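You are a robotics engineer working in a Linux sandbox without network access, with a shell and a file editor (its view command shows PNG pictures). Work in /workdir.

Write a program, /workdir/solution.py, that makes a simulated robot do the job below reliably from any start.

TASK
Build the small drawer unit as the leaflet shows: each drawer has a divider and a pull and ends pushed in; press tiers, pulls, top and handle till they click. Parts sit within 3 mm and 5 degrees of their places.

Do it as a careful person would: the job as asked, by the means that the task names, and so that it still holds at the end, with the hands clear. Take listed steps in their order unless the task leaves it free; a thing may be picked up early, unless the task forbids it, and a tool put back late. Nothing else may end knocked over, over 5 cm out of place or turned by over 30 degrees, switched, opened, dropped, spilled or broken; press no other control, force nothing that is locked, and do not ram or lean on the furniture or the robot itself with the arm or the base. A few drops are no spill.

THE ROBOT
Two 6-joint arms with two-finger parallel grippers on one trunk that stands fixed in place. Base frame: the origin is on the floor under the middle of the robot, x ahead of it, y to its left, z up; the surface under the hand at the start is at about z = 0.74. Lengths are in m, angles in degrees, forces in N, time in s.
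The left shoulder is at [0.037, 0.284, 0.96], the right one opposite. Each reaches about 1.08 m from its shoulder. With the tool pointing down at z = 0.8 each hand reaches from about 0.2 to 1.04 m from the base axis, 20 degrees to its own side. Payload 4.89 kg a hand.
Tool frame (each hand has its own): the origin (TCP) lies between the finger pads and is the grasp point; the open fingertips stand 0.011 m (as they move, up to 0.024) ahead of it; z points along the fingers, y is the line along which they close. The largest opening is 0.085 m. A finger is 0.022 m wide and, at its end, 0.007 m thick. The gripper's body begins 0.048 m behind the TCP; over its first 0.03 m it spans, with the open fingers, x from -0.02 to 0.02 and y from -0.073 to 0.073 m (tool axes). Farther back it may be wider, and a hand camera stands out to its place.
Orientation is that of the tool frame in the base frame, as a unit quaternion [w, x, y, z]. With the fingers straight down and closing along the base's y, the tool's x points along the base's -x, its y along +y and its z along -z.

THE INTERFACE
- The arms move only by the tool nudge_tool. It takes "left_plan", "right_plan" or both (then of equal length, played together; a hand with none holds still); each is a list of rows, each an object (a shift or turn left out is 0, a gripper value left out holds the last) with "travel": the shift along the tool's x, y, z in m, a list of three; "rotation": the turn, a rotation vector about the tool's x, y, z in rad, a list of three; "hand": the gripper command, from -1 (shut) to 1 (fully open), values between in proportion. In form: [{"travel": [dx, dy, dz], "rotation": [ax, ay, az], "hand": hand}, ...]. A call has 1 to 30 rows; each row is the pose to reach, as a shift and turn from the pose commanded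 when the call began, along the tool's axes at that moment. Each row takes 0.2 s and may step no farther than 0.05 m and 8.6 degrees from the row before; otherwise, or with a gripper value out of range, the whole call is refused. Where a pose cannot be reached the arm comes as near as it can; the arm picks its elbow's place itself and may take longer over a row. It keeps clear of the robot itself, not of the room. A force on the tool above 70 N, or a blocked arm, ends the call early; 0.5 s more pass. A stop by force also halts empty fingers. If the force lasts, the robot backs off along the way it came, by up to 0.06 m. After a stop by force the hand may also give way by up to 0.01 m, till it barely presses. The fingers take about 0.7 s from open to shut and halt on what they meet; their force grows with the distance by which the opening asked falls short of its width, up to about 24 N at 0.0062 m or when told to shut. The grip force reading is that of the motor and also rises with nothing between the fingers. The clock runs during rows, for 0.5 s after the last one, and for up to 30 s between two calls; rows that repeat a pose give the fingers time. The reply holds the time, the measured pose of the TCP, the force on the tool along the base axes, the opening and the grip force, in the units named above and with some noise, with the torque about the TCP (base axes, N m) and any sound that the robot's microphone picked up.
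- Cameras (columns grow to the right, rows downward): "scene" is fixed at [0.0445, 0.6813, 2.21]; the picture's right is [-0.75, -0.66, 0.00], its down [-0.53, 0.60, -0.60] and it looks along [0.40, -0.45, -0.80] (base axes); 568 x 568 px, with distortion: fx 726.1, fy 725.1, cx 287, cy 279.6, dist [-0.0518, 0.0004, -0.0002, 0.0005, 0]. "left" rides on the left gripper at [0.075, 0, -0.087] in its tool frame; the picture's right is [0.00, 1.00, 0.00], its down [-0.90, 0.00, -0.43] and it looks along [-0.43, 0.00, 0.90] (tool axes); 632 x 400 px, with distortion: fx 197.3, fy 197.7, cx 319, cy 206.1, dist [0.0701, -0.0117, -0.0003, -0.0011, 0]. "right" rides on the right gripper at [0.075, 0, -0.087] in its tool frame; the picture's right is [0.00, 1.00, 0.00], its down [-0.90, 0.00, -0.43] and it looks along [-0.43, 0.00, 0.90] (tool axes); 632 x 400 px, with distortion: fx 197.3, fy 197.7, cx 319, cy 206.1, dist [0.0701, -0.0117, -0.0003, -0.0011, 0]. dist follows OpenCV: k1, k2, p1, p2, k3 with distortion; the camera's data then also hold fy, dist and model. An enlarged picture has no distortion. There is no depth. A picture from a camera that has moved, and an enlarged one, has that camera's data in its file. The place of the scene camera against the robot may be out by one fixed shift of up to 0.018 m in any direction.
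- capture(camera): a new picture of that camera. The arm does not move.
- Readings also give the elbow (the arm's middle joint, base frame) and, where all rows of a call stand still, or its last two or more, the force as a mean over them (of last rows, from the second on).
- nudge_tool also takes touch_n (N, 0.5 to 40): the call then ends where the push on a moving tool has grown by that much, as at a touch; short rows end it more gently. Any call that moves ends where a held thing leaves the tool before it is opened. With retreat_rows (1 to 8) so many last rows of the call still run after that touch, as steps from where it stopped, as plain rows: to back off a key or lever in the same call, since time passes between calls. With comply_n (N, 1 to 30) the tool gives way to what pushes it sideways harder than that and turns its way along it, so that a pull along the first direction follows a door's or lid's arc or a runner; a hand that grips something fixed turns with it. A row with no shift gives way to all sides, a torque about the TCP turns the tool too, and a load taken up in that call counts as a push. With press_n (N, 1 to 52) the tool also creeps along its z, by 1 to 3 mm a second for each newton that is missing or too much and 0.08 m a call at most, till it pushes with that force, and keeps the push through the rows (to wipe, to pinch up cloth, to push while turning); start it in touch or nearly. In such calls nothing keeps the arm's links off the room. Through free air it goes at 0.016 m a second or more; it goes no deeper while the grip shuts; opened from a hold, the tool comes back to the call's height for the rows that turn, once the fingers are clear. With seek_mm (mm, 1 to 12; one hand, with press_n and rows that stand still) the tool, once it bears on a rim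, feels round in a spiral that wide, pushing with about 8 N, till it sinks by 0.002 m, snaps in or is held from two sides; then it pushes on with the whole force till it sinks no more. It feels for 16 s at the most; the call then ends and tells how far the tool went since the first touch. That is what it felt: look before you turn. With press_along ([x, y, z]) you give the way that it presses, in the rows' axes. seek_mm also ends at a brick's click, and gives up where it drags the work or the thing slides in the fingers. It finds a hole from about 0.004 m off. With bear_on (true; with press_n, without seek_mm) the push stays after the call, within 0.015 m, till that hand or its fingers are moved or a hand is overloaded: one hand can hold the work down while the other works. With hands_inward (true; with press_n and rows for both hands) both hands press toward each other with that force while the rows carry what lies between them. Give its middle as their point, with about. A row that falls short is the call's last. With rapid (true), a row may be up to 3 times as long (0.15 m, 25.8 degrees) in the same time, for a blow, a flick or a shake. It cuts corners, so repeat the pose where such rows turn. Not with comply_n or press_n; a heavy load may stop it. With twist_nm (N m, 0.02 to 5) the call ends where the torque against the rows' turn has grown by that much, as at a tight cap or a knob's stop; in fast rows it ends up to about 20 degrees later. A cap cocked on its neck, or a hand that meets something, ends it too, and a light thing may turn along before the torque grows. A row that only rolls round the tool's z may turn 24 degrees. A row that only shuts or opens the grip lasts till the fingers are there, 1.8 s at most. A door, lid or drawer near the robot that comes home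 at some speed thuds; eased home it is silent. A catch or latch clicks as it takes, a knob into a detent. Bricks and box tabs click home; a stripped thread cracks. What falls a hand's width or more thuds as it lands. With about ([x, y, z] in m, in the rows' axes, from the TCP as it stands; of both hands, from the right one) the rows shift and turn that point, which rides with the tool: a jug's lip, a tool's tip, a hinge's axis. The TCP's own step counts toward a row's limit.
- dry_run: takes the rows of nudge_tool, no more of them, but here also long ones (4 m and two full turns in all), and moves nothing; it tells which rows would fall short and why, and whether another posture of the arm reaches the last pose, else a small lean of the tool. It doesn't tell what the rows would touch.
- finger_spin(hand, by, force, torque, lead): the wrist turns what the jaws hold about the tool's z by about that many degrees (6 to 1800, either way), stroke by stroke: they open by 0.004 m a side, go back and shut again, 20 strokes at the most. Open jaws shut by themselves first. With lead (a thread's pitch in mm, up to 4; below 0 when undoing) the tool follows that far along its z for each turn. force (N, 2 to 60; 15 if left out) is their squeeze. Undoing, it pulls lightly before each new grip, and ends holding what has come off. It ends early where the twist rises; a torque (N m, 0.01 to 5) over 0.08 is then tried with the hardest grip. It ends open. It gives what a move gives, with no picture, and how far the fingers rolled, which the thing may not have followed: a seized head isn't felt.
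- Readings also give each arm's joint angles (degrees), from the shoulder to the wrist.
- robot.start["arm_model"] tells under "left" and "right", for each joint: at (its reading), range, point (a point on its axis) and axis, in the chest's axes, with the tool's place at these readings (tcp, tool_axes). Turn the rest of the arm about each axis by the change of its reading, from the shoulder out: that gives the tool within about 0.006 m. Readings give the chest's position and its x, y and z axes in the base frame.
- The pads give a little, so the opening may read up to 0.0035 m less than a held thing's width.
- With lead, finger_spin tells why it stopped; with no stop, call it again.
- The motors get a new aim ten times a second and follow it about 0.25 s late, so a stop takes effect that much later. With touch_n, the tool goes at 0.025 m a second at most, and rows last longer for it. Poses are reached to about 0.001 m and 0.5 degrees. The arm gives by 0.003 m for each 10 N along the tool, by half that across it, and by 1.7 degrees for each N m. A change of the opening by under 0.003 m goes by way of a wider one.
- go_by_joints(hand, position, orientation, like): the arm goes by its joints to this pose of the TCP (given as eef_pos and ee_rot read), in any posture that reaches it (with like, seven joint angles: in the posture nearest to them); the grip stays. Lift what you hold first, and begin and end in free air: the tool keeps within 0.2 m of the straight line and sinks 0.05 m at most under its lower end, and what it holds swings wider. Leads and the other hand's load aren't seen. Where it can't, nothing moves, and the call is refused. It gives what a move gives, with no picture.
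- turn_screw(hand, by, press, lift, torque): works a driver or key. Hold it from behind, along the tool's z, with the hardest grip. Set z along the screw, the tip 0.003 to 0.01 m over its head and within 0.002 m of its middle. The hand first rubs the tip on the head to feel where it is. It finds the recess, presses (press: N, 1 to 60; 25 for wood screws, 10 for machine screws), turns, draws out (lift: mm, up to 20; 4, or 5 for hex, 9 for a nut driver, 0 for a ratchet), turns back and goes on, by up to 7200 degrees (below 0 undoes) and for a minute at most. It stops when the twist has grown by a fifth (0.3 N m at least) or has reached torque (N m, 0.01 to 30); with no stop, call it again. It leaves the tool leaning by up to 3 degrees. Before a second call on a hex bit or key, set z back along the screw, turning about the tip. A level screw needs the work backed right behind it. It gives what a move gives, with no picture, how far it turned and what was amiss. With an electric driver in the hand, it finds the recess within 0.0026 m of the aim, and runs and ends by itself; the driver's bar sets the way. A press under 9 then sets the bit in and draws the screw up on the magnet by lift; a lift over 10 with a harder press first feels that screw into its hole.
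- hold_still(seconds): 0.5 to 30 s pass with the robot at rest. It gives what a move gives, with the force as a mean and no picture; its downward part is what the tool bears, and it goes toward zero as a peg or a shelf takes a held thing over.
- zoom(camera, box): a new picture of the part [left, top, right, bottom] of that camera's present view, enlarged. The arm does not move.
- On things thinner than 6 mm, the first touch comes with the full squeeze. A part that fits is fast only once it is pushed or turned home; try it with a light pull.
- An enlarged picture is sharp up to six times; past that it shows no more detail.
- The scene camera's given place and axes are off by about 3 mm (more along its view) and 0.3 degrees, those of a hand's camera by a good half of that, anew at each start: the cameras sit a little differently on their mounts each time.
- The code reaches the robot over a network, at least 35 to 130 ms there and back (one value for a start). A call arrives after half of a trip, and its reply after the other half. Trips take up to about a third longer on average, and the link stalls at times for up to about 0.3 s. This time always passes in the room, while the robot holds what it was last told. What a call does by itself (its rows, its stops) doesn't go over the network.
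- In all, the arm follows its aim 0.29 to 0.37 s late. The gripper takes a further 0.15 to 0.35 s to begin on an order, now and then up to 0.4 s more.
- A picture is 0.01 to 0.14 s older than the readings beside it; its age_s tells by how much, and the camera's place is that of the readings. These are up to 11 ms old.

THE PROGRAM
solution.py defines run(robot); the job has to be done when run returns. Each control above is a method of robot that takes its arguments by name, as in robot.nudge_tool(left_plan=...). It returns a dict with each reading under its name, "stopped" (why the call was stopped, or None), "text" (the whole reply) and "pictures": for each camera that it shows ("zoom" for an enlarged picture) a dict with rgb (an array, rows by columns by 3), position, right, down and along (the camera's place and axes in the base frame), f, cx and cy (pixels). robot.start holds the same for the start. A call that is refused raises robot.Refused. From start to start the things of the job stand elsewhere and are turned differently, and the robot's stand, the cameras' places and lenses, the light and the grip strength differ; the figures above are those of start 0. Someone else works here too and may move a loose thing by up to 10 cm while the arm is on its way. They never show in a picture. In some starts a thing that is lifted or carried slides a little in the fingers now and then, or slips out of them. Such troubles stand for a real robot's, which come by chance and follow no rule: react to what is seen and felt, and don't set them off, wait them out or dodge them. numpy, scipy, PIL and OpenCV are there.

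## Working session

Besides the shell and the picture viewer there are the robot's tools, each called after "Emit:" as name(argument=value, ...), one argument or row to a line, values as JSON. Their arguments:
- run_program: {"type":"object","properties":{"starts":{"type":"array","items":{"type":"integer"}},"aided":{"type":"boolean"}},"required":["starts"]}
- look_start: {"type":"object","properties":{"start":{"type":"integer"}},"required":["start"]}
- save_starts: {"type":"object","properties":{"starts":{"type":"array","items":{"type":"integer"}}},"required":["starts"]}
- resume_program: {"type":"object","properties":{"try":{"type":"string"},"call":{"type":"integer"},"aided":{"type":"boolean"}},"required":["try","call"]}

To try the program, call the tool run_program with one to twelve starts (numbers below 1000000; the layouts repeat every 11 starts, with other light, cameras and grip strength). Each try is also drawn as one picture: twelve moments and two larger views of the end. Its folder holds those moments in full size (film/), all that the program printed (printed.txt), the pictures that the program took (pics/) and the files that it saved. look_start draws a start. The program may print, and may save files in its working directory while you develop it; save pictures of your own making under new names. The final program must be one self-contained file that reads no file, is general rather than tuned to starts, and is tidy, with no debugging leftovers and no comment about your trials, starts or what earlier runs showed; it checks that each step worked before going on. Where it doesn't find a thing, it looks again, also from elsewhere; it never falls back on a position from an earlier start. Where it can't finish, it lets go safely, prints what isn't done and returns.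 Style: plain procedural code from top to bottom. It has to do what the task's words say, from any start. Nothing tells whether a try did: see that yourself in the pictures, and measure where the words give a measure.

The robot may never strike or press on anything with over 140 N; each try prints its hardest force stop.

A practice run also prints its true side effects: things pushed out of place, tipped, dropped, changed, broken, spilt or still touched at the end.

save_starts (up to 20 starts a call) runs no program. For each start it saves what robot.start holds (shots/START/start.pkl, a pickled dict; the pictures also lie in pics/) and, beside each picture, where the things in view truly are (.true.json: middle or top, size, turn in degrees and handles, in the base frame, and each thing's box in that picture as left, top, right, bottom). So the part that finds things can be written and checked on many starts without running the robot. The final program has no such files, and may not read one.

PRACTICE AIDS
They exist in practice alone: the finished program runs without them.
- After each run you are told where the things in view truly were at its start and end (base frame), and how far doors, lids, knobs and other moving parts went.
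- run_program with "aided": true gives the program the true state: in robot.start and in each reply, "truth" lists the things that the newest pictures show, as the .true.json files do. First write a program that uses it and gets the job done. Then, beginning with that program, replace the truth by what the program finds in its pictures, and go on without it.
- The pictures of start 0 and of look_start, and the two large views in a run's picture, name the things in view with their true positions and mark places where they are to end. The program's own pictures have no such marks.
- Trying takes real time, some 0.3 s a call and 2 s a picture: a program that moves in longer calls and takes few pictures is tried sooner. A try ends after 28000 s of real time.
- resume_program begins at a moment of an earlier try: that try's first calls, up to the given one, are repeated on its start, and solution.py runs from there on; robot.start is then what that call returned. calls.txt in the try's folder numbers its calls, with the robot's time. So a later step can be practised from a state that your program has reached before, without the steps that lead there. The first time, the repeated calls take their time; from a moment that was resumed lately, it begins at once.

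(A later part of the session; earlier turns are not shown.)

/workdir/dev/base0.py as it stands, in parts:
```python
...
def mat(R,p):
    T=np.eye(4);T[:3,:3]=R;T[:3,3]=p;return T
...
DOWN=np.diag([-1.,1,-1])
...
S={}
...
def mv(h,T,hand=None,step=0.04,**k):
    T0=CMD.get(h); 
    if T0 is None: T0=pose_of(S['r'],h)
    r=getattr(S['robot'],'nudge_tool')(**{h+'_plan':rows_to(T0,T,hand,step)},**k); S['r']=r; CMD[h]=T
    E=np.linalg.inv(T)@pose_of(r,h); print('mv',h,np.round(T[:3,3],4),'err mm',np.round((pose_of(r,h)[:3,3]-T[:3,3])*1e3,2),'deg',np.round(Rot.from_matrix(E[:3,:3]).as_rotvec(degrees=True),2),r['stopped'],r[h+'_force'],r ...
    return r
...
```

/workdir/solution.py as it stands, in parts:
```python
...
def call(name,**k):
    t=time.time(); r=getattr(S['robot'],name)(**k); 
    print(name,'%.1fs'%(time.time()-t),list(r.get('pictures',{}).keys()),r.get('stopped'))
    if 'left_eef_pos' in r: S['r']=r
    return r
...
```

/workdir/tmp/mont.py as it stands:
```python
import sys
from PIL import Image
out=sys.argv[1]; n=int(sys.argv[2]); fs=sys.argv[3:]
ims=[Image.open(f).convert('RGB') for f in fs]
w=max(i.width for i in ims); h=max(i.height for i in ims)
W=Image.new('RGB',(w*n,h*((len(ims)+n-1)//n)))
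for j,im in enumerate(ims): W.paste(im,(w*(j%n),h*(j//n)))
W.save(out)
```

Emit:
run_program(
  starts=[1],
)

```text
start 1: the program ran to its end; ended at 106 s after 81 calls; force stops 0; side effects: none; picture: runs/005_start1/film.png
truly, at the start (base frame, m): grey tier middle [0.909, -0.115, 0.765], turned -79.0 degrees; frosted drawer middle [0.718, -0.18, 0.758], turned -161.0 degrees; drawer divider middle [0.855, 0.232, 0.761], turned -76.0 degrees; frosted drawer middle [0.71, -0.41, 0.758], turned 78.0 degrees; drawer divider middle [0.889, 0.24, 0.761], turned -76.0 degrees; frosted drawer middle [0.934, -0.249, 0.758], turned -87.0 degrees; drawer divider middle [0.923, 0.249, 0.761], turned -76.0 degrees; purple tier middle [0.719, 0.232, 0.765], turned -52.0 degrees; yellow tier middle [0.711, 0.026, 0.765], turned -32.0 degrees; top tray middle [0.908, 0.062, 0.748], turned 25.0 degrees; carry handle middle [0.959, 0.257, 0.767], turned -76.0 degrees; drawer pull middle [0.923, -0.393, 0.749], turned 91.0 degrees; drawer pull middle [0.863, -0.435, 0.749], turned 165.0 degrees; drawer pull middle [0.991, -0.393, 0.749], turned -9.0 degrees; boxwood sprig middle [0.667, 0.387, 0.771], turned -90.0 degrees; boxwood sprig middle [0.721, 0.387, 0.771], turned -90.0 degrees
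truly, at the end (base frame, m): grey tier middle [0.909, -0.115, 0.765], turned -79.0 degrees; frosted drawer middle [0.718, -0.18, 0.758], turned -161.0 degrees; drawer divider middle [0.855, 0.232, 0.761], turned -76.0 degrees; frosted drawer middle [0.71, -0.41, 0.758], turned 78.0 degrees; drawer divider middle [0.889, 0.24, 0.761], turned -76.0 degrees; frosted drawer middle [0.934, -0.249, 0.758], turned -87.0 degrees; drawer divider middle [0.923, 0.249, 0.761], turned -76.0 degrees; purple tier middle [0.719, 0.232, 0.765], turned -52.0 degrees; yellow tier middle [0.711, 0.026, 0.765], turned -32.0 degrees; top tray middle [0.908, 0.062, 0.748], turned 25.0 degrees; carry handle middle [0.959, 0.257, 0.767], turned -76.0 degrees; drawer pull middle [0.923, -0.393, 0.749], turned 91.0 degrees; drawer pull middle [0.863, -0.435, 0.749], turned 165.0 degrees; drawer pull middle [0.991, -0.393, 0.749], turned -9.0 degrees; boxwood sprig middle [0.667, 0.387, 0.771], turned -90.0 degrees; yellow grass sprig middle [0.667, 0.453, 0.771], turned -90.0 degrees
72  -0.     0.871] err mm [ 0.6  0.5 -0.2] deg [-0.16  0.    0.16] None [-0.6, -0.5, -0.3] 0.0 69.3
mv right [ 0.72  -0.     0.868] err mm [-0.3  0.1  0.2] deg [-0.16  0.    0.16] None [0.5, 0.0, -0.4] 0.0 70.8
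mv right [ 0.72  -0.     0.865] err mm [-0.5  0.   0.1] deg [-0.16  0.    0.16] None [0.8, -1.1, 0.2] 0.0 72.4
trial 3
mv right [ 0.682  -0.0187  0.9312] err mm [-1.84  1.3  -0.14] deg [-0.   -0.16  0.32] None [-0.3, 0.1, -1.0] 0.0 73.6
mv right [ 0.72 -0.    0.88] err mm [-1.   0.7  1.3] deg [-0.16  0.    0.16] None [0.1, 0.6, 0.4] 0.0 75.8
   hold [-1.1  0.6  1.4]
   hold [-1.1  0.6  1.4]
mv right [ 0.72  -0.     0.877] err mm [ 0.6 -1.   0.3] deg [-0.08 -0.08  0.16] None [0.7, -0.1, -0.9] 0.0 81.1
mv right [ 0.72  -0.     0.874] err mm [-0.1 -0.1 -0.6] deg [-0.16  0.    0.16] None [0.5, 0.8, 0.4] 0.0 82.7
mv right [ 0.72  -0.     0.871] err mm [-0.2 -0.1 -0.1] deg [-0.16  0.    0.16] None [-0.5, 0.5, -0.7] 0.0 84.2
mv right [ 0.72  -0.     0.868] err mm [ 0.4 -1.2  0.1] deg [-0.16  0.    0.16] None [0.7, 0.1, -0.9] 0.0 85.8
mv right [ 0.72  -0.     0.865] err mm [ 0.  -0.6 -0.9] deg [-0.16  0.    0.16] None [-0.2, -0.1, 0.5] 0.0 87.4
feedback
nudge_tool 1.7s [] None
  err mm [ 0.84  2.25 -0.28] deg [ 0.    0.   -0.16]
nudge_tool 1.4s [] None
  err mm [-0.7 -1.2 -0.2] deg [-0.08 -0.08 -0.16]
nudge_tool 1.0s [] None
  err mm [-0.6 -0.7  0.6] deg [0.32 0.16 0.16]
nudge_tool 1.2s [] None
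  err mm [-0.2  0.3  0.5] deg [-0.   -0.16  0.16]
nudge_tool 1.7s [] None
  err mm [ 0.5 -0.1 -1.3] deg [-0.   -0.16  0.16]
nudge_tool 1.3s [] None
  err mm [-0.6 -0.3 -0.3] deg [-0.16  0.49 -0.32]
nudge_tool 1.4s [] None
  err mm [ 0.47 -1.27  0.41] deg [ 0.08 -0.24  0.16]
nudge_tool 1.2s [] None
  err mm [-0.2  0.8  0. ] deg [-0.   -0.16 -0.32]
nudge_tool 1.1s [] None
  err mm [ 0.6 -0.1 -0.2] deg [ 0.08 -0.08  0.16]
nudge_tool 2.1s [] None
  err mm [-0.6 -0.1  0.1] deg [ 0.08 -0.08  0.16]
nudge_tool 1.4s [] None
  err mm [ 0.1 -0.6  0. ] deg [-0.24  0.24  0.16]
nudge_tool 1.3s [] None
  err mm [-0.2  0.9 -0.1] deg [ 0.08 -0.08 -0.32]
nudge_tool 1.8s [] None
  err mm [-1.22  0.05 -1.66] deg [-0.16  0.16  0.16]
nudge_tool 1.4s [] None
  err mm [ 1.2  0.  -2.4] deg [ 0.08 -0.08 -0.32]
nudge_tool 1.7s [] None
  err mm [1.1 0.1 1.3] deg [0.08 0.08 0.16]
nudge_tool 1.2s [] None
  err mm [-0.6  1.1  0.3] deg [0.08 0.08 0.16]
nudge_tool 1.4s [] None
  err mm [-0.1 -0.5  1.4] deg [ 0.16 -0.   -0.32]
nudge_tool 1.1s [] None
  err mm [-0.2 -0.6  0.9] deg [ 0.16 -0.    0.16]
```

```bash
cd /workdir; D=$(ls -d runs/* | tail -1); grep -v nudge_tool $D/printed.txt | sed 's/None.*\] 0/ /' | head -70; Z=($(ls $D/pics/*zoom*.png)); python3 tmp/mont.py tmp/a.png 3 ${Z[@]:0:10}
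```

```text
mv right [ 0.7  -0.1   0.93] err mm [0.6 1.5 1.1] deg [0.11 0.11 0.  ]  .0852 2.7
[0.7006, -0.0989, 0.9316] [15.8, 33.9, 0.0, 76.8, 110.8, 90.0, 15.8]
[0.7006, -0.0989, 0.9315] [15.8, 33.9, 0.0, 76.8, 110.8, 90.0, 15.8]
[0.7006, -0.0989, 0.9315] [15.8, 33.9, 0.0, 76.8, 110.8, 90.0, 15.8]
[0.7006, -0.0989, 0.9315] [15.8, 33.9, 0.0, 76.8, 110.8, 90.0, 15.8]
mv left [0.7  0.17 0.93] err mm [ 0.  -0.5  0.7] deg [ 0.22 -0.45  0.06]  .0855 10.8
mv right [ 0.7  -0.1   0.93] err mm [0.6 1.1 1.5] deg [0. 0. 0.]  .0852 11.8
mv right [ 0.7  -0.1   0.93] err mm [-0.5 -0.5 -0.5] deg [-0.16  0.    0.08]  .0852 16.2
mv right [ 0.7  -0.1   0.93] err mm [-0.4 -0.4 -0.5] deg [-0.16  0.    0.16]  .0419 19.2
mv right [ 0.7  -0.1   0.93] err mm [-0.4 -0.4 -0.5] deg [-0.16  0.    0.16]  .0173 21.8
mv right [ 0.7  -0.1   0.93] err mm [-0.4 -0.4 -0.5] deg [-0.16  0.    0.16]  .0 24.4
mv left [0.6 0.4 1. ] err mm [ 0.7 -0.5 -0.4] deg [ 0.11 -0.23  0.23]  .0855 29.3
trial 0
mv right [ 0.7238 -0.004   0.9492] err mm [-0.07 -0.34 -3.71] deg [-0.24  0.08  0.16]  .0 30.6
mv right [ 0.72 -0.    0.88] err mm [ 0.  -0.2 -0.3] deg [-0.16  0.    0.16]  .0 31.8
   hold [-0.1 -0.3 -0.2]
   hold [-0.1 -0.3 -0.2]
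mv right [ 0.72  -0.     0.877] err mm [0.9 0.2 0. ] deg [-0.16  0.    0.16]  .0 37.1
mv right [ 0.72  -0.     0.874] err mm [-0.3 -0.6  0.5] deg [-0.16  0.    0.16]  .0 38.7
mv right [ 0.72  -0.     0.871] err mm [ 0.2  0.  -0.3] deg [-0.16  0.    0.16]  .0 40.3
mv right [ 0.72  -0.     0.868] err mm [-0.1 -1.6  0.7] deg [-0.16  0.    0.16]  .0 41.9
mv right [ 0.72  -0.     0.865] err mm [0.5 0.1 0.7] deg [-0.16  0.    0.16]  .0 43.5
trial 1
mv right [ 0.7231 -0.0161  0.9408] err mm [-0.45 -0.23 -1.25] deg [-0.08 -0.08  0.32]  .0 44.6
mv right [ 0.72 -0.    0.88] err mm [-0.2 -1.7 -0.3] deg [-0.16  0.    0.16]  .0 46.8
   hold [-0.2 -1.7 -0.3]
   hold [-0.2 -1.7 -0.3]
mv right [ 0.72  -0.     0.877] err mm [ 0.  -0.5  0.1] deg [-0.16  0.    0.16]  .0 52.1
mv right [ 0.72  -0.     0.874] err mm [-0.1 -0.6  0. ] deg [-0.16  0.    0.16]  .0 53.7
mv right [ 0.72  -0.     0.871] err mm [ 1.   0.3 -0.1] deg [-0.16  0.    0.16]  .0 55.3
mv right [ 0.72  -0.     0.868] err mm [ 0.6 -0.1 -0.2] deg [-0.16  0.    0.16]  .0 56.8
mv right [ 0.72  -0.     0.865] err mm [0.6 0.1 0.2] deg [-0.16  0.    0.16]  .0 58.4
trial 2
mv right [0.7591 0.0284 0.9089] err mm [-0.02  0.19 -1.59] deg [-0.16  0.    0.16]  .0 59.6
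mv right [ 0.72 -0.    0.88] err mm [-0.6  2.1 -0.7] deg [-0.   -0.16  0.32]  .0 60.7
   hold [-0.8  2.  -0.6]
   hold [-0.8  2.  -0.7]
mv right [ 0.72  -0.     0.877] err mm [ 0.4  0.7 -0.4] deg [-0.16  0.    0.16]  .0 66.2
mv right [ 0.72  -0.     0.874] err mm [ 0.4  0.4 -0.8] deg [-0.16  0.    0.16]  .0 67.7
mv right [ 0.72  -0.     0.871] err mm [ 0.6  0.5 -0.2] deg [-0.16  0.    0.16]  .0 69.3
mv right [ 0.72  -0.     0.868] err mm [-0.3  0.1  0.2] deg [-0.16  0.    0.16]  .0 70.8
mv right [ 0.72  -0.     0.865] err mm [-0.5  0.   0.1] deg [-0.16  0.    0.16]  .0 72.4
trial 3
mv right [ 0.682  -0.0187  0.9312] err mm [-1.84  1.3  -0.14] deg [-0.   -0.16  0.32]  .0 73.6
mv right [ 0.72 -0.    0.88] err mm [-1.   0.7  1.3] deg [-0.16  0.    0.16]  .0 75.8
   hold [-1.1  0.6  1.4]
   hold [-1.1  0.6  1.4]
mv right [ 0.72  -0.     0.877] err mm [ 0.6 -1.   0.3] deg [-0.08 -0.08  0.16]  .0 81.1
mv right [ 0.72  -0.     0.874] err mm [-0.1 -0.1 -0.6] deg [-0.16  0.    0.16]  .0 82.7
mv right [ 0.72  -0.     0.871] err mm [-0.2 -0.1 -0.1] deg [-0.16  0.    0.16]  .0 84.2
mv right [ 0.72  -0.     0.868] err mm [ 0.4 -1.2  0.1] deg [-0.16  0.    0.16]  .0 85.8
mv right [ 0.72  -0.     0.865] err mm [ 0.  -0.6 -0.9] deg [-0.16  0.    0.16]  .0 87.4
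feedback
  err mm [ 0.84  2.25 -0.28] deg [ 0.    0.   -0.16]
  err mm [-0.7 -1.2 -0.2] deg [-0.08 -0.08 -0.16]
  err mm [-0.6 -0.7  0.6] deg [0.32 0.16 0.16]
  err mm [-0.2  0.3  0.5] deg [-0.   -0.16  0.16]
  err mm [ 0.5 -0.1 -1.3] deg [-0.   -0.16  0.16]
  err mm [-0.6 -0.3 -0.3] deg [-0.16  0.49 -0.32]
  err mm [ 0.47 -1.27  0.41] deg [ 0.08 -0.24  0.16]
  err mm [-0.2  0.8  0. ] deg [-0.   -0.16 -0.32]
  err mm [ 0.6 -0.1 -0.2] deg [ 0.08 -0.08  0.16]
  err mm [-0.6 -0.1  0.1] deg [ 0.08 -0.08  0.16]
  err mm [ 0.1 -0.6  0. ] deg [-0.24  0.24  0.16]
  err mm [-0.2  0.9 -0.1] deg [ 0.08 -0.08 -0.32]
  err mm [-1.22  0.05 -1.66] deg [-0.16  0.16  0.16]
  err mm [ 1.2  0.  -2.4] deg [ 0.08 -0.08 -0.32]
  err mm [1.1 0.1 1.3] deg [0.08 0.08 0.16]
  err mm [-0.6  1.1  0.3] deg [0.08 0.08 0.16]
  err mm [-0.1 -0.5  1.4] deg [ 0.16 -0.   -0.32]
```

View /workdir/tmp/a.png

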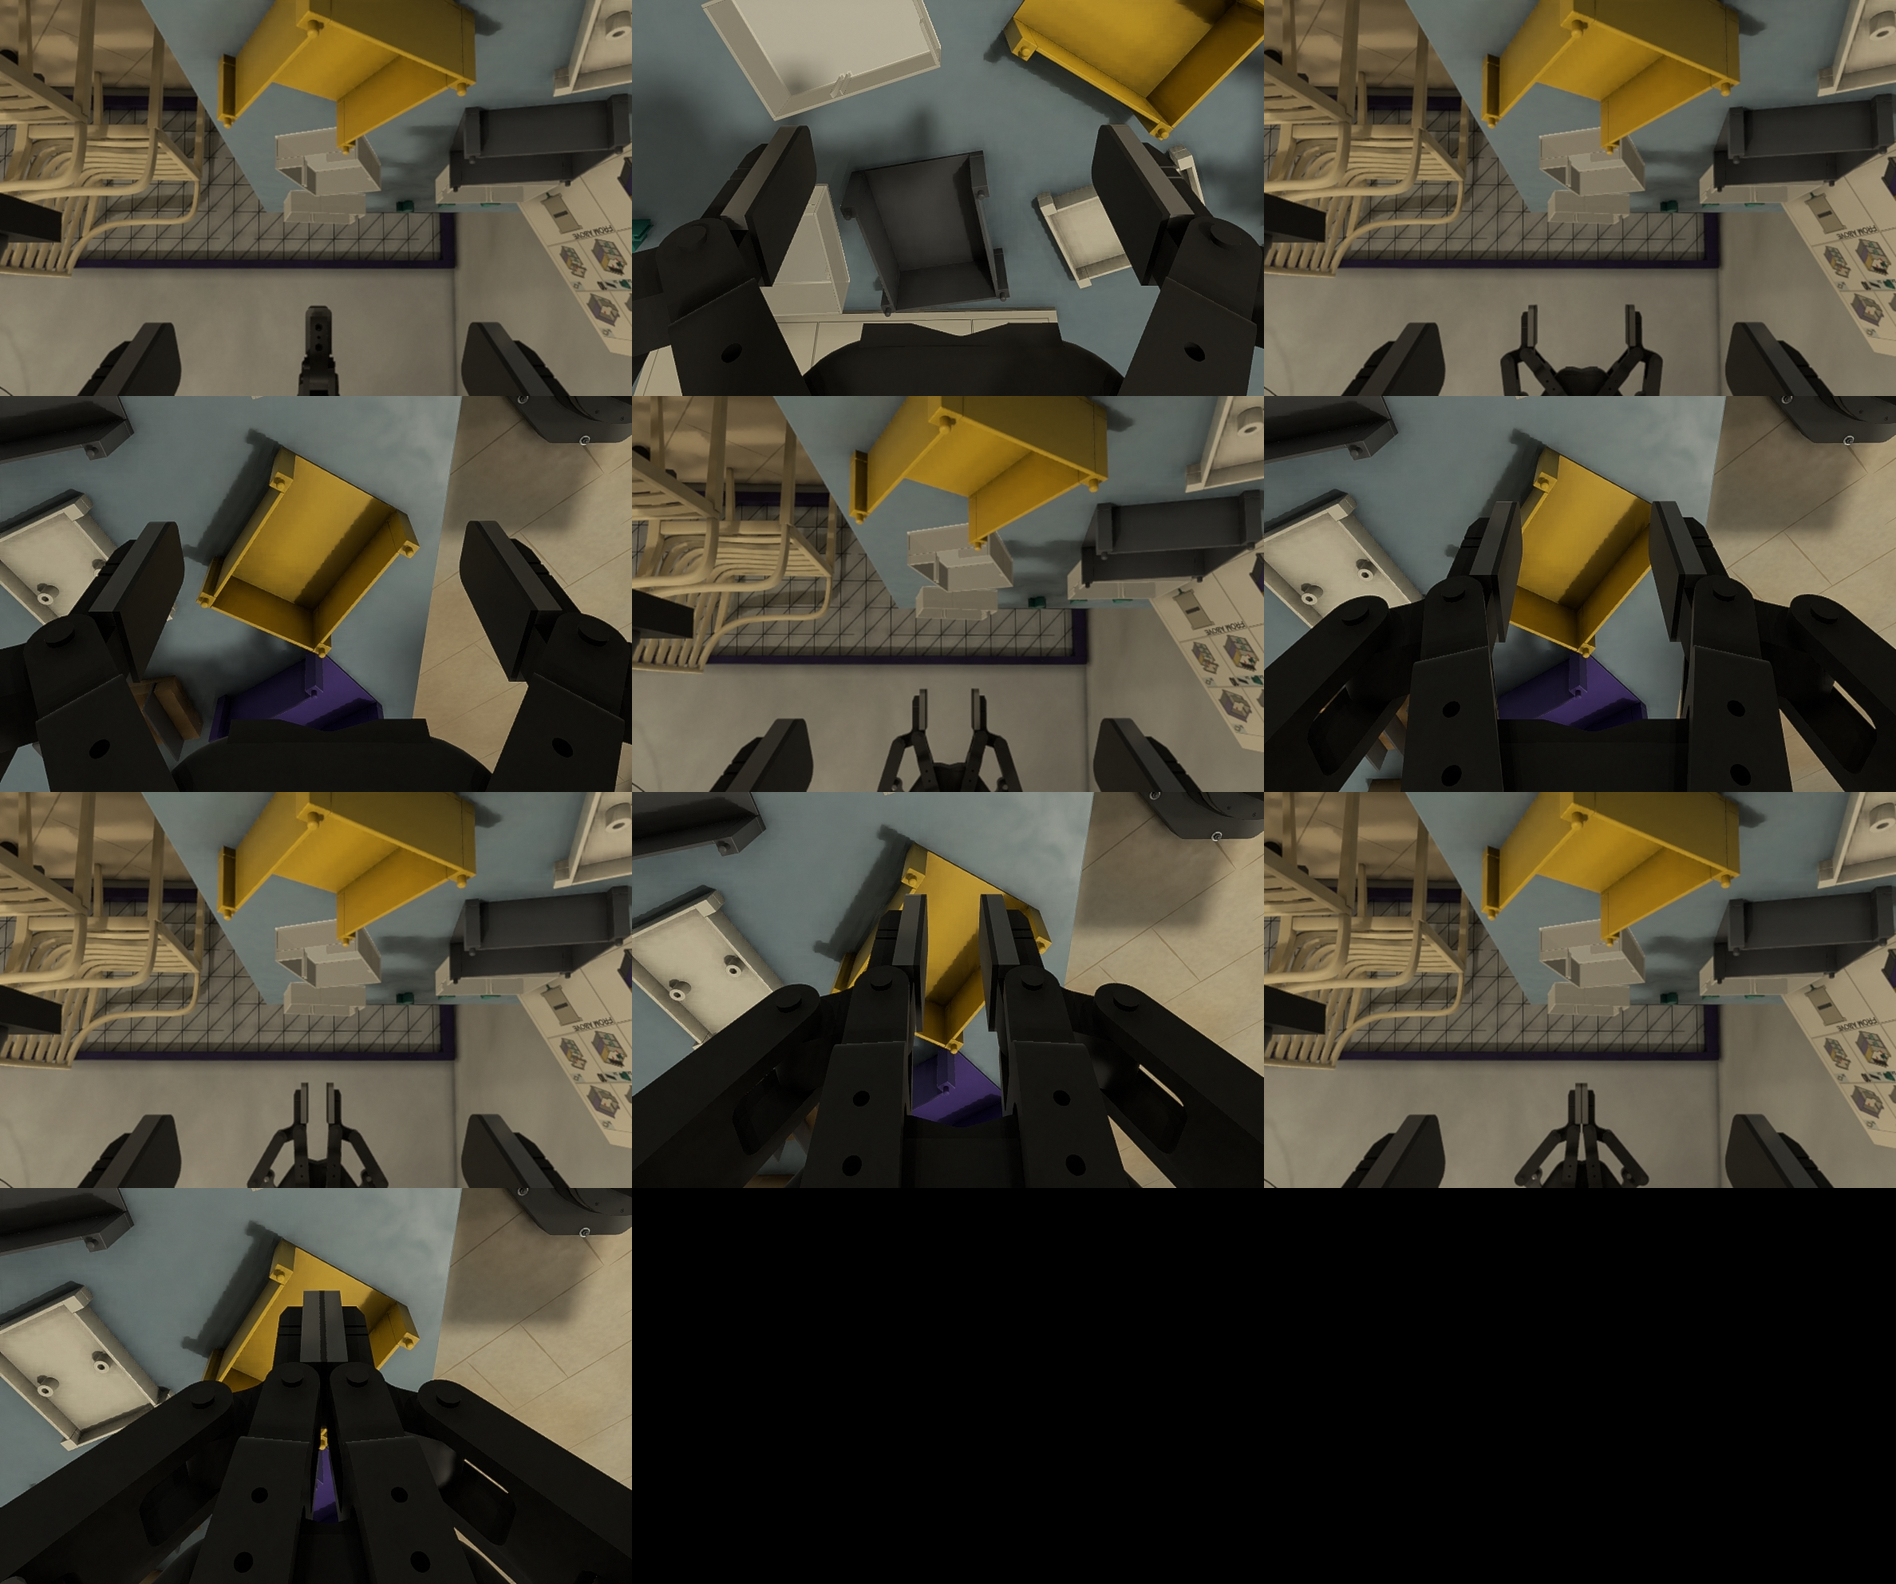

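```bash
cd /workdir; cat dev/base0.py - > solution.py <<'EOF'
def run(robot):
    S['robot']=robot;S['r']=robot.start
    mv('right',mat(DOWN,[0.70,-0.29,0.85]),hand=-1)
    def seq(name,rows,n,**k):
        out=[]
        for i in range(n):
            r=robot.nudge_tool(right_plan=rows,**k); out.append(np.round((np.array(r['right_eef_pos'])-[0.70,-0.29,0.85])*1e3,1))
        print(name); print(np.array(out).T, r['stopped'],r['clock']); return r
    seq('still',[{'travel':[0,0,0]}],2)
    seq('y0.2',[{'travel':[0,0.0002,0]}],10)
    seq('z0.2',[{'travel':[0,0,0.0002]}],10)
    seq('z3 one row',[{'travel':[0,0,0.003]}],6)
    seq('z3 3rows+2still',[{'travel':[0,0,0.001*min(k,3)]} for k in range(1,6)],6)
    seq('z3 touch',[{'travel':[0,0,0.001*k]} for k in range(1,4)],6,touch_n=3)
    r=seq('touch',[{'travel':[0,0,0.0015*k]} for k in range(1,30)],1,touch_n=3); print(r['text'])
    r=seq('still',[{'travel':[0,0,0]}]*3,2); print(r['right_mean force'])
    r=seq('up',[{'travel':[0,0,-0.005]}],1); print(r['right_force'])
    r=seq('press',[{'travel':[0,0,0]}]*10,1,press_n=20); print(r['text'])
    r=seq('still',[{'travel':[0,0,0]}]*3,1); print(r['right_mean force'])
    r=seq('up',[{'travel':[0,0,-0.01]}],1); print(r['right_force'])
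EOF
```

```text
(no output)
```

Emit:
run_program(
  starts=[1],
)

```text
start 1: the program ran to its end; ended at 62 s after 48 calls; force stops 0; side effects: none; picture: runs/006_start1/film.png
truly, at the start (base frame, m): grey tier middle [0.909, -0.115, 0.765], turned -79.0 degrees; frosted drawer middle [0.718, -0.18, 0.758], turned -161.0 degrees; drawer divider middle [0.855, 0.232, 0.761], turned -76.0 degrees; frosted drawer middle [0.71, -0.41, 0.758], turned 78.0 degrees; drawer divider middle [0.889, 0.24, 0.761], turned -76.0 degrees; frosted drawer middle [0.934, -0.249, 0.758], turned -87.0 degrees; drawer divider middle [0.923, 0.249, 0.761], turned -76.0 degrees; purple tier middle [0.719, 0.232, 0.765], turned -52.0 degrees; yellow tier middle [0.711, 0.026, 0.765], turned -32.0 degrees; top tray middle [0.908, 0.062, 0.748], turned 25.0 degrees; carry handle middle [0.959, 0.257, 0.767], turned -76.0 degrees; drawer pull middle [0.923, -0.393, 0.749], turned 91.0 degrees; drawer pull middle [0.863, -0.435, 0.749], turned 165.0 degrees; drawer pull middle [0.991, -0.393, 0.749], turned -9.0 degrees; boxwood sprig middle [0.667, 0.387, 0.771], turned -90.0 degrees; boxwood sprig middle [0.721, 0.387, 0.771], turned -90.0 degrees
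truly, at the end (base frame, m): grey tier middle [0.909, -0.115, 0.765], turned -79.0 degrees; frosted drawer middle [0.718, -0.18, 0.758], turned -161.0 degrees; drawer divider middle [0.855, 0.232, 0.761], turned -76.0 degrees; frosted drawer middle [0.71, -0.41, 0.758], turned 78.0 degrees; drawer divider middle [0.889, 0.24, 0.761], turned -76.0 degrees; frosted drawer middle [0.934, -0.249, 0.758], turned -87.0 degrees; drawer divider middle [0.923, 0.249, 0.761], turned -76.0 degrees; purple tier middle [0.719, 0.232, 0.765], turned -52.0 degrees; yellow tier middle [0.711, 0.026, 0.765], turned -32.0 degrees; top tray middle [0.908, 0.062, 0.748], turned 25.0 degrees; carry handle middle [0.959, 0.257, 0.767], turned -76.0 degrees; drawer pull middle [0.923, -0.393, 0.749], turned 91.0 degrees; drawer pull middle [0.863, -0.435, 0.749], turned 165.0 degrees; drawer pull middle [0.991, -0.393, 0.749], turned -9.0 degrees; boxwood sprig middle [0.667, 0.387, 0.771], turned -90.0 degrees; boxwood sprig middle [0.721, 0.387, 0.771], turned -90.0 degrees
  -0.3  -0.1]
 [  1.3   2.6   1.8   2.2   2.3   2. ]
 [-23.5 -26.6 -29.2 -31.1 -35.  -37.9]] None 40.0
z3 touch
[[  0.5   0.4   0.    0.1  -0.9   0.5]
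 [  1.4   1.5   2.2   1.9   1.5   1.2]
 [-40.8 -43.7 -46.5 -50.1 -53.5 -56.1]] None 48.3
touch
[[ -0.5]
 [  2.3]
 [-86.1]] stopped in row 22 (right hand): the force on the tool changed by as much as was asked; the commanded pose now lies on the row's line, as far along as the tool got 53.4
clock: 53.4
left_eef_pos: [0.5459, 0.1274, 1.0795]
left_ee_rot: [0.0, 0.0, 1.0, 0.0]
left_force: [-0.5, 0.7, -0.1]
left_ft_torque: [-0.01, -0.04, -0.02]
left_opening: 0.0855
left_grip_force: 0.0
left_joint angles: [17.4, 8.6, 0.0, 90.0, 98.6, 90.0, 17.4]
left_elbow: [0.1193, 0.3945, 1.3799]
right_eef_pos: [0.6995, -0.2877, 0.7639]
right_ee_rot: [0.0, 0.0, 1.0, 0.002]
right_force: [-0.7, 0.8, 0.6]
right_ft_torque: [0.02, 0.02, 0.02]
right_opening: 0.0
right_grip_force: 16.1
right_joint angles: [-0.2, 39.2, 0.0, 97.2, 136.4, 89.8, -0.2]
right_elbow: [0.3288, -0.413, 1.2904]
right joints allow a turn about the tool's z of: [170.0, -170.0]
chest position: [0.0, 0.0, 0.9601]
chest axes: [[1.0, 0.0, 0.0], [0.0, 1.0, 0.0], [0.0, 0.0, 1.0]]
stopped in row 22 (right hand): the force on the tool changed by as much as was asked; the commanded pose now lies on the row's line, as far along as the tool got
still
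[[ -0.4  -0.4]
 [  2.4   2.4]
 [-86.1 -86.1]] None 56.1
[0.05, 0.03, 0.09]
up
[[ -0.2]
 [  2.3]
 [-81.8]] None 57.1
[-0.1, 0.2, -0.1]
press
[[ -0.8]
 [  2.8]
 [-86.1]] None 59.9
clock: 59.9
left_eef_pos: [0.5454, 0.1275, 1.0797]
left_ee_rot: [0.001, 0.0, 1.0, 0.0]
left_force: [-0.3, 0.2, -0.2]
left_mean force: [0.07, -0.03, -0.22]
left_ft_torque: [0.0, 0.02, -0.03]
left_opening: 0.0855
left_grip_force: 0.1
left_joint angles: [17.4, 8.6, 0.0, 90.0, 98.6, 90.0, 17.4]
left_elbow: [0.1193, 0.3945, 1.3799]
right_eef_pos: [0.6992, -0.2872, 0.7639]
right_ee_rot: [0.0, 0.0, 1.0, 0.001]
right_force: [-6.0, -1.2, 21.1]
right_mean force: [-4.66, -0.76, 17.48]
right_ft_torque: [-0.02, 0.18, 0.03]
right_opening: 0.0
right_grip_force: 16.2
right_joint angles: [-0.2, 39.2, 0.0, 97.1, 136.4, 89.9, -0.1]
right_elbow: [0.3297, -0.413, 1.2849]
right joints allow a turn about the tool's z of: [170.0, -170.0]
chest position: [-0.0005, 0.0002, 0.9601]
chest axes: [[1.0, 0.0, 0.0006], [0.0, 1.0, -0.0002], [-0.0006, 0.0002, 1.0]]
still
[[ -0.8]
 [  2.8]
 [-86.1]] None 61.2
[-5.56, -0.75, 21.07]
up
[[ -0.8]
 [  2.6]
 [-85.6]] None 62.2
[-0.4, 0.4, 0.1]
```

```bash
cd /workdir; D=$(ls -d runs/* | tail -1); grep -v -e left -e chest -e joint -e elbow $D/printed.txt
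```

```text
mv right [ 0.7  -0.29  0.85] err mm [0.  1.9 0.9] deg [-0.11  0.11  0.  ] None [0.0, 0.6, -0.5] 0.0 2.4
still
[[-0.1  0. ]
 [ 1.8  1.8]
 [ 0.9  0.9]] None 4.3
y0.2
[[ 0.  -0.1 -0.1  1.   1.   0.7  0.9  0.9  0.9  0.9]
 [ 1.8  1.8  1.8  2.2  2.2  2.4  2.3  2.3  2.2  2.3]
 [ 0.9  0.9  0.9  0.   0.   1.   0.1  0.2  0.2  0.2]] None 14.0
z0.2
[[ 0.8  0.5  0.5 -0.1 -0.1  0.6  0.2  0.   0.   0. ]
 [ 2.3  1.1  1.4  2.2  2.1  1.1  2.   2.2  2.2  2.2]
 [-1.   0.1 -0.1 -0.3 -0.3 -0.2 -0.2 -1.3 -1.2 -1.2]] None 23.6
z3 one row
[[  0.    0.7  -0.1   0.    0.2   0.3]
 [  2.1   1.2   2.1   2.2   2.1   2.2]
 [ -5.   -7.2 -11.1 -13.7 -17.  -21. ]] None 29.4
z3 3rows+2still
[[  0.8   0.7   1.1  -0.1  -0.3  -0.1]
 [  1.3   2.6   1.8   2.2   2.3   2. ]
 [-23.5 -26.6 -29.2 -31.1 -35.  -37.9]] None 40.0
z3 touch
[[  0.5   0.4   0.    0.1  -0.9   0.5]
 [  1.4   1.5   2.2   1.9   1.5   1.2]
 [-40.8 -43.7 -46.5 -50.1 -53.5 -56.1]] None 48.3
touch
[[ -0.5]
 [  2.3]
 [-86.1]] stopped in row 22 (right hand): the force on the tool changed by as much as was asked; the commanded pose now lies on the row's line, as far along as the tool got 53.4
clock: 53.4
right_eef_pos: [0.6995, -0.2877, 0.7639]
right_ee_rot: [0.0, 0.0, 1.0, 0.002]
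right_force: [-0.7, 0.8, 0.6]
right_ft_torque: [0.02, 0.02, 0.02]
right_opening: 0.0
right_grip_force: 16.1
stopped in row 22 (right hand): the force on the tool changed by as much as was asked; the commanded pose now lies on the row's line, as far along as the tool got
still
[[ -0.4  -0.4]
 [  2.4   2.4]
 [-86.1 -86.1]] None 56.1
[0.05, 0.03, 0.09]
up
[[ -0.2]
 [  2.3]
 [-81.8]] None 57.1
[-0.1, 0.2, -0.1]
press
[[ -0.8]
 [  2.8]
 [-86.1]] None 59.9
clock: 59.9
right_eef_pos: [0.6992, -0.2872, 0.7639]
right_ee_rot: [0.0, 0.0, 1.0, 0.001]
right_force: [-6.0, -1.2, 21.1]
right_mean force: [-4.66, -0.76, 17.48]
right_ft_torque: [-0.02, 0.18, 0.03]
right_opening: 0.0
right_grip_force: 16.2
still
[[ -0.8]
 [  2.8]
 [-86.1]] None 61.2
[-5.56, -0.75, 21.07]
up
[[ -0.8]
 [  2.6]
 [-85.6]] None 62.2
[-0.4, 0.4, 0.1]
```

```bash
cd /workdir/dev; cat > p1_base.py <<'EOF'
"""Builds the small drawer unit of the leaflet.

The parts are found by matching their edges in the hand cameras' pictures. The
grey tier is set where both arms reach it, and the other parts follow in the
leaflet's order. Poses are 4 x 4 matrices in the base frame; a part's own frame
lies at the middle of its underside, with its front toward -y.
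"""
import cv2
import numpy as np
from scipy import ndimage
from scipy.optimize import least_squares
from scipy.spatial.transform import Rotation

MM = 0.001
HANDS = ("left", "right")
SIDE = {"left": 1.0, "right": -1.0}
OTHER = {"left": "right", "right": "left"}
UP = np.array([0.0, 0.0, 1.0])
DOWN = np.diag([-1.0, 1.0, -1.0])
FULL_OPENING = 0.085
CAMERA_AT = np.array([0.075, 0.0, -0.087])
CAMERA_AXES = np.array([[0, 1, 0], [-0.9026, 0, -0.4305], [-0.4305, 0, 0.9026]]).T

world = {}


# ---------------------------------------------------------------- geometry

def turn(axis, degrees):
    return Rotation.from_rotvec(np.radians(degrees) * np.asarray(axis, float)).as_matrix()


def pose(position=(0, 0, 0), axes=np.eye(3)):
    result = np.eye(4)
    result[:3, :3] = axes
    result[:3, 3] = position
    return result


def upright(x, y, z, yaw):
    return pose((x, y, z), turn(UP, yaw))


def shifted(frame, shift):
    return pose(shift) @ frame


def inverse(frame):
    return pose(-frame[:3, :3].T @ frame[:3, 3], frame[:3, :3].T)


def carry(frame, points):
    return np.asarray(points) @ frame[:3, :3].T + frame[:3, 3]


def screw(step):
    """The pose that a shift and a rotation vector, six numbers in all, lead to."""
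    return pose(step[:3], Rotation.from_rotvec(step[3:]).as_matrix())


def unscrew(frame):
    return np.r_[frame[:3, 3], Rotation.from_matrix(frame[:3, :3]).as_rotvec()]


def yaw_of(frame):
    return np.degrees(np.arctan2(frame[1, 0] - frame[0, 1], frame[0, 0] + frame[1, 1]))


def lean_of(frame):
    return np.degrees(np.arccos(np.clip(frame[2, 2], -1, 1)))


def wrapped(degrees):
    return (degrees + 180) % 360 - 180


def apart(first, second):
    """The distance and the angle in degrees between two poses."""
    step = unscrew(inverse(first) @ second)
    return np.linalg.norm(step[:3]), np.degrees(np.linalg.norm(step[3:]))


def between(first, second, share):
    return first @ screw(share * unscrew(inverse(first) @ second))


def box_distance(points, boxes):
    """The distance of each point from the nearest box, below zero inside one."""
    out = np.maximum(boxes[None, :, 0::2] - points[:, None], points[:, None] - boxes[None, :, 1::2])
    return (np.linalg.norm(np.maximum(out, 0), axis=2) + np.minimum(out.max(2), 0)).min(1)


def box_edges(box):
    edges = []
    for axis in range(3):
        for a in (0, 1):
            for b in (0, 1):
                end = np.zeros((2, 3))
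                end[:, axis] = box[2 * axis:2 * axis + 2]
                end[:, (axis + 1) % 3] = box[2 * ((axis + 1) % 3) + a]
                end[:, (axis + 2) % 3] = box[2 * ((axis + 2) % 3) + b]
                edges.append(end)
    return edges


def box_skin(boxes, step):
    """Points all over the faces of the boxes."""
    points = []
    for box in boxes:
        ticks = [np.linspace(low, high, int((high - low) / step) + 2) for low, high in box.reshape(3, 2)]
        grid = np.stack(np.meshgrid(*ticks, indexing="ij"), -1).reshape(-1, 3)
        points.append(grid[((grid == box[0::2]) | (grid == box[1::2])).any(1)])
    return np.vstack(points)


# ------------------------------------------------------ shapes of the parts

def mirrored(boxes, axis):
    twins = np.array(boxes, float)
    twins[:, [2 * axis, 2 * axis + 1]] = -twins[:, [2 * axis + 1, 2 * axis]]
    return [tuple(box) for box in boxes] + [tuple(box) for box in twins]


def arc(x, y, z, radius, start=0, end=360):
    angles = np.radians(np.arange(start, end + 1, 22.5))
    points = np.c_[x + radius * np.cos(angles), y + radius * np.sin(angles), z + 0 * angles]
    return list(zip(points[:-1], points[1:]))


def make_shape(boxes, cores=(), lines=(), rods=(), step=2.0, keep=None):
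    """Edge samples of a part, from measures in mm.

    boxes show their creases, cores only hide things, lines are further edges,
    and rods (x, y, low, high, radius) are upright cylinders with an outline.
    """
    solid = np.array(list(boxes) + list(cores), float)
    edges = [(edge, 0, True) for box in boxes for edge in box_edges(box)]
    edges += [(np.array(line, float), 0, False) for line in lines]
    edges += [(np.array([(x, y, low), (x, y, high)], float), side * radius, False)
              for x, y, low, high, radius in rods for side in (-1, 1)]
    samples = []
    for (start, end), radius, crease in edges:
        length = np.linalg.norm(end - start)
        count = max(1, round(length / step))
        points = start + (end - start) * ((np.arange(count) + 0.5) / count)[:, None]
        along = (end - start) / length
        if crease:
            u, v = np.roll(along, 1), np.roll(along, 2)
            filled = sum(box_distance(points + 0.02 * (a * u + b * v), solid) < 0 for a in (-1, 1) for b in (-1, 1))
            points = points[filled % 2 == 1]
        samples += [np.r_[point, along, radius] for point in points if keep is None or keep(point)]
    samples = np.unique(np.round(samples, 4), axis=0)
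    low, high = solid[:, 0::2].min(0) * MM, solid[:, 1::2].max(0) * MM
    return {"points": samples[:, :3] * MM, "along": samples[:, 3:6], "radius": samples[:, 6] * MM,
            "boxes": solid * MM, "skin": box_skin(solid * MM, 0.011), "low": low, "high": high,
            "middle": (low + high) / 2, "corners": box_skin(np.c_[low, high].reshape(1, 6), 1.0)}


def make_shapes():
    pegs = [(x, y) for x in (-52, 52) for y in (-59, 59)]
    tier = make_shape(
        [(-46, 46, -65, 62, 0, 3), (-46, 46, 62, 65, 0, 44)]
        + mirrored([(46, 49, -53, 53, 0, 44)] + mirrored([(46, 58, 53, 65, 0, 44)], 1), 0),
        cores=[(x - 2, x + 2, y - 2, y + 2, 44, 50) for x, y in pegs],
        rods=[(x, y, 44, 48, 2.9) for x, y in pegs])
    drawer = make_shape(
        [(-45, 45, -63, 63, 0, 2.4), (-42.6, 42.6, 60.6, 63, 2.4, 36), (-42.6, 42.6, -63, -60.6, 2.4, 26)]
        + mirrored([(42.6, 45, -63, 63, 2.4, 36), (12.3, 42.6, -63, -60.6, 26, 36),
                    (38.6, 42.6, 7.9, 10.3, 2.4, 35), (38.6, 42.6, 13.9, 16.3, 2.4, 35)], 0),
        keep=lambda point: abs(point[2] - 2.4) > 0.1)
    pull = make_shape(
        [(-15.9, 15.9, 9.5, 12, 0, 18), (-11.9, 11.9, 6.1, 9.5, 8, 18), (-15.9, 15.9, 3.6, 6.1, 0, 18)],
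        cores=[(-6.3, 6.3, -7, 3.6, 0, 17.7), (-4.4, 4.4, -10.6, -7, 0, 17.7)],
        lines=[line for z in (0, 17.8) for line in
               [((-6.9, 3.6, z), (-6.5, -6.5, z)), ((6.9, 3.6, z), (6.5, -6.5, z)), ((-1, -12, z), (1, -12, z))]
               + arc(-1, -6.5, z, 5.5, 180, 270) + arc(1, -6.5, z, 5.5, 270, 360)],
        rods=[(x, -6.5, 0.5, 17, 5.5) for x in (-1, 1)], step=0.8)
    divider = make_shape([(-41.8, 41.8, -1.45, 1.45, 0, 30)], step=1.2)
    tray = make_shape(
        [(-46, 46, -62, 62, 0, 3)] + mirrored([(-46, 46, 62, 65, 0, 16)], 1)
        + mirrored([(46, 49, -53, 53, 0, 16)] + mirrored([(46, 58, 53, 65, 0, 16)], 1), 0),
        cores=mirrored([(24, 36, -2.4, 2.4, 3, 13), (27.6, 32.4, -6, 6, 3, 13), (25.5, 34.5, -4.5, 4.5, 3, 13)], 0),
        lines=[line for x in (-30, 30) for radius in (6.55, 2.85) for line in arc(x, 0, 13.2, radius)],
        rods=[(x, 0, 4, 13, 6.5) for x in (-30, 30)])
    handle = make_shape(
        [(-35.7, 35.7, -5.3, 5.3, 33, 40.4)],
        cores=mirrored([(26.3, 33.7, -3.7, 3.7, 9, 33), (28.3, 31.7, -1.7, 1.7, 0, 9)], 0),
        rods=[rod for x in (-30, 30) for rod in ((x, 0, 9.5, 32, 5.5), (x, 0, 2, 9, 2.5))], step=1.2)
    rack = make_shape([(-40, 40, -20, 130, 0, 16)])
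    return {"tier": tier, "drawer": drawer, "pull": pull, "divider": divider, "tray": tray,
            "handle": handle, "rack": rack}


SHAPES = make_shapes()


def tip_ahead(opening):
    """How far the fingertips stand ahead of the TCP."""
    return 0.0243 + 0.057 * (np.cos(np.arcsin(opening / 0.114 - 0.096)) - 1)


def gripper_boxes(opening):
    half, tip = opening / 2 / MM, tip_ahead(opening) / MM
    fingers = [(-8, 8, half, half + 7, tip - 5, tip), (-11, 11, half, half + 7, tip - 38, tip - 5),
               (-8, 8, half + 7, half + 14, tip - 40, tip - 7), (-14, 14, half, half + 32, tip - 56, tip - 39),
               (-20, 20, half / 2, 48 + half * 0.6, -66, tip - 56)]
    body = [(-20, 20, -73, 73, -100, -66), (-22, 22, -32, 32, -66, -48), (-40, 40, -42, 42, -150, -70),
            (-66, -40, -22, 22, -135, -85), (60, 104, -22, 22, -128, -84)]
    return np.array(mirrored(fingers, 1) + body, float) * MM


# ---------------------------------------------------------------- the arms

def measure_arm(model, chest):
    """Link lengths of an arm, from the robot's own description."""
    point, axis = np.array(model["point"]), np.array(model["axis"])
    normal = axis[1]
    wrist = point[5] + axis[5] * ((point[6] - point[5]) @ axis[5])

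    def length(vector):
        return np.linalg.norm(vector - normal * (vector @ normal))

    return {"base": np.r_[point[0, :2], point[1, 2]] + chest, "aside": (wrist - point[0]) @ normal,
            "upper": length(point[3] - point[1]), "fore": length(point[4] - point[3]),
            "link": length(wrist - point[4]), "hand": np.linalg.norm(wrist - model["tcp"])}


def posture(hand, tool):
    """The reach left over at a tool pose, the wrist's roll in degrees, and the arm's joints."""
    arm = world["arms"][hand]
    wrist = tool[:3, 3] - arm["hand"] * tool[:3, 2]
    out = wrist - arm["base"]
    azimuth = np.arctan2(out[1], out[0]) - np.arcsin(arm["aside"] / max(np.hypot(*out[:2]), 0.2))
    normal = np.array([-np.sin(azimuth), np.cos(azimuth), 0])
    link = np.cross(tool[:3, 2], normal)
    link /= np.linalg.norm(link)
    knuckle = wrist - arm["link"] * link
    span = knuckle - arm["aside"] * normal - arm["base"]
    stretch = np.linalg.norm(span)
    spare = arm["upper"] + arm["fore"] - stretch
    roll = np.degrees(np.arctan2(link @ tool[:3, 1], -link @ tool[:3, 0]))
    forward = min(arm["upper"], (stretch ** 2 + arm["upper"] ** 2 - arm["fore"] ** 2) / (2 * stretch))
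    elbow = arm["base"] + (span * forward + np.cross(span, normal) * np.sqrt(arm["upper"] ** 2 - forward ** 2)) / stretch
    return spare, roll, np.array([elbow, arm["base"] + span, knuckle, wrist, wrist + 0.1 * tool[:3, 2]])


def tool_at(hand):
    w, x, y, z = world["reply"][hand + "_ee_rot"]
    return pose(world["reply"][hand + "_eef_pos"], Rotation.from_quat([x, y, z, w]).as_matrix())


def opening_of(hand):
    return float(np.clip(world["reply"][hand + "_opening"], 0, FULL_OPENING))


def force_on(hand):
    reply = world["reply"]
    return np.array(reply.get(hand + "_mean force", reply[hand + "_force"]))


def note(reply):
    world["reply"] = reply
    if "click" in reply["text"].lower():
        world["clicks"] += 1


def play(paths, opening=None, **options):
    """Takes each hand through its list of poses, one a row. Returns why it stopped early, or None.

    Rows count from the commanded pose, which is not reported: it is kept as the
    hand's aim and drawn toward the readings by as much as it is in doubt.
    """
    count = max(len(path) for path in paths.values())
    paths = {hand: list(path) + [path[-1]] * (count - len(path)) for hand, path in paths.items()}
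    done = 0
    while done < count:
        size = 1
        while size < min(30, count - done) and all(
                apart(world["aim"][hand], path[done + size])[1] < 170 for hand, path in paths.items()):
            size += 1
        plans = {}
        for hand, path in paths.items():
            steps = [unscrew(inverse(world["aim"][hand]) @ tool) for tool in path[done:done + size]]
            plans[hand + "_plan"] = [{"travel": step[:3].tolist(), "rotation": step[3:].tolist()} for step in steps]
            if opening is not None:
                plans[hand + "_plan"][0]["hand"] = float(2 * opening / FULL_OPENING - 1)
        note(world["robot"].nudge_tool(**plans, **options))
        stopped = world["reply"]["stopped"]
        astray = [hand for hand, path in paths.items()
                  if not follow_aim(hand, [world["aim"][hand]] + path[done:done + size], stopped, options)]
        if stopped or astray:
            return stopped or "the arm fell short"
        done += size
    return None


def follow_aim(hand, path, stopped, options):
    """Updates a hand's aim after a call. Returns whether the aim is still known."""
    tool = tool_at(hand)
    aim = path[-1]
    if stopped and "lies on the row's line" in stopped:
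        dense = [between(a, b, share) for a, b in zip(path, path[1:]) for share in np.linspace(0, 1, 9)]
        aim = min(dense, key=lambda point: np.linalg.norm(point[:3, 3] - tool[:3, 3]))
        stopped = None
    distance, angle = apart(aim, tool)
    loaded = np.linalg.norm(force_on(hand)) > 2.5
    if stopped or distance > (0.03 if loaded else 0.007) or angle > 3:
        world["aim"][hand], world["doubt"][hand] = tool, (2 * MM) ** 2
        return False
    last_step = apart(path[-2], path[-1])[0]
    if last_step > 0.3 * MM and not loaded and not options:
        scatter = (0.6 * MM + 0.08 * last_step) ** 2
        trust = world["doubt"][hand] / (world["doubt"][hand] + scatter)
        aim = between(aim, tool, trust)
        world["doubt"][hand] = (1 - trust) * world["doubt"][hand] + (0.03 * MM) ** 2
    world["aim"][hand] = aim
    return True


def straight(start, goal, step=0.04):
    distance, angle = apart(start, goal)
    count = int(max(np.ceil(distance / step), np.ceil(angle / 7.5), 1))
    return [between(start, goal, (k + 1) / count) for k in range(count)]


def go(hand, goal, step=0.04, **options):
    return play({hand: straight(world["aim"][hand], goal, step)}, **options)


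def set_fingers(hand, opening):
    return play({hand: [world["aim"][hand]]}, opening=opening)


def tool_axes(yaw, tilt=0.0):
    """Fingers down, turned by yaw and then tipped away from the camera's side by tilt."""
    return turn(UP, yaw) @ turn((0, -1, 0), tilt) @ DOWN


def viewing_pose(point, yaw, tilt, distance):
    axes = tool_axes(yaw, tilt)
    return pose(point - axes @ (CAMERA_AT + distance * CAMERA_AXES[:, 2]), axes)


def begin(robot):
    world.clear()
    start = robot.start
    world.update(robot=robot, reply=start, clicks=0, table=0.74, parts=[], held=dict.fromkeys(HANDS),
                 rng=np.random.default_rng(0))
    world["arms"] = {hand: measure_arm(start["arm_model"][hand], np.array(start["chest position"])) for hand in HANDS}
    world["aim"] = {hand: tool_at(hand) for hand in HANDS}
    world["doubt"] = dict.fromkeys(HANDS, (0.4 * MM) ** 2)
    world["mount"] = {hand: np.zeros(6) for hand in HANDS}
    world["lens"] = {hand: start["pictures"][hand] for hand in HANDS}


# ---------------------------------------------------------------- pictures

def snap(hand, box):
    """An enlarged picture, with the state of the robot when it was taken."""
    picture = dict(world["robot"].zoom(camera=hand, box=[int(round(side)) for side in box])["pictures"]["zoom"])
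    left, _, right = np.linalg.svd(np.array([picture["right"], picture["down"], picture["along"]]).T)
    picture.update(hand=hand, given=pose(picture["position"], left @ right),
                   grippers=[(tool_at(each), opening_of(each)) for each in HANDS])
    return picture


def survey_pictures():
    """Both hands look down on the table from four places each."""
    pictures = []
    for x, tilt, left_y, right_y in ((0.775, 0, 0.36, -0.16), (0.895, 15, 0.36, -0.16),
                                     (0.895, 15, 0.10, -0.42), (0.775, 0, 0.10, -0.42)):
        goals = {hand: pose((x, y, world["table"] + 0.28), tool_axes(0, tilt))
                 for hand, y in zip(HANDS, (left_y, right_y))}
        play({hand: straight(world["aim"][hand], goals[hand]) for hand in HANDS})
        for hand in HANDS:
            lens = world["lens"][hand]
            pictures.append(snap(hand, (lens["cx"] - 190, 0, lens["cx"] + 190, 240)))
    return pictures
EOF
cat p1_base.py - > ../solution.py <<'EOF'
import pickle
def run(robot):
    begin(robot)
    print(world['arms'])
    pics=survey_pictures()
    for h in HANDS: print(posture(h,tool_at(h)),world['reply'][h+'_joint angles'],world['reply'][h+'_elbow'])
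    pickle.dump({'pics':pics,'start':robot.start},open('survey.pkl','wb'))
EOF
cd ..; python3 -c "
import solution as s
for k,v in s.SHAPES.items(): print(k,len(v['points']),len(v['skin']),len(v['corners']))"
```

```text
tier 1246 876 8
drawer 1084 778 8
pull 756 94 8
divider 388 72 8
tray 1178 680 8
handle 400 80 8
rack 492 314 8
```

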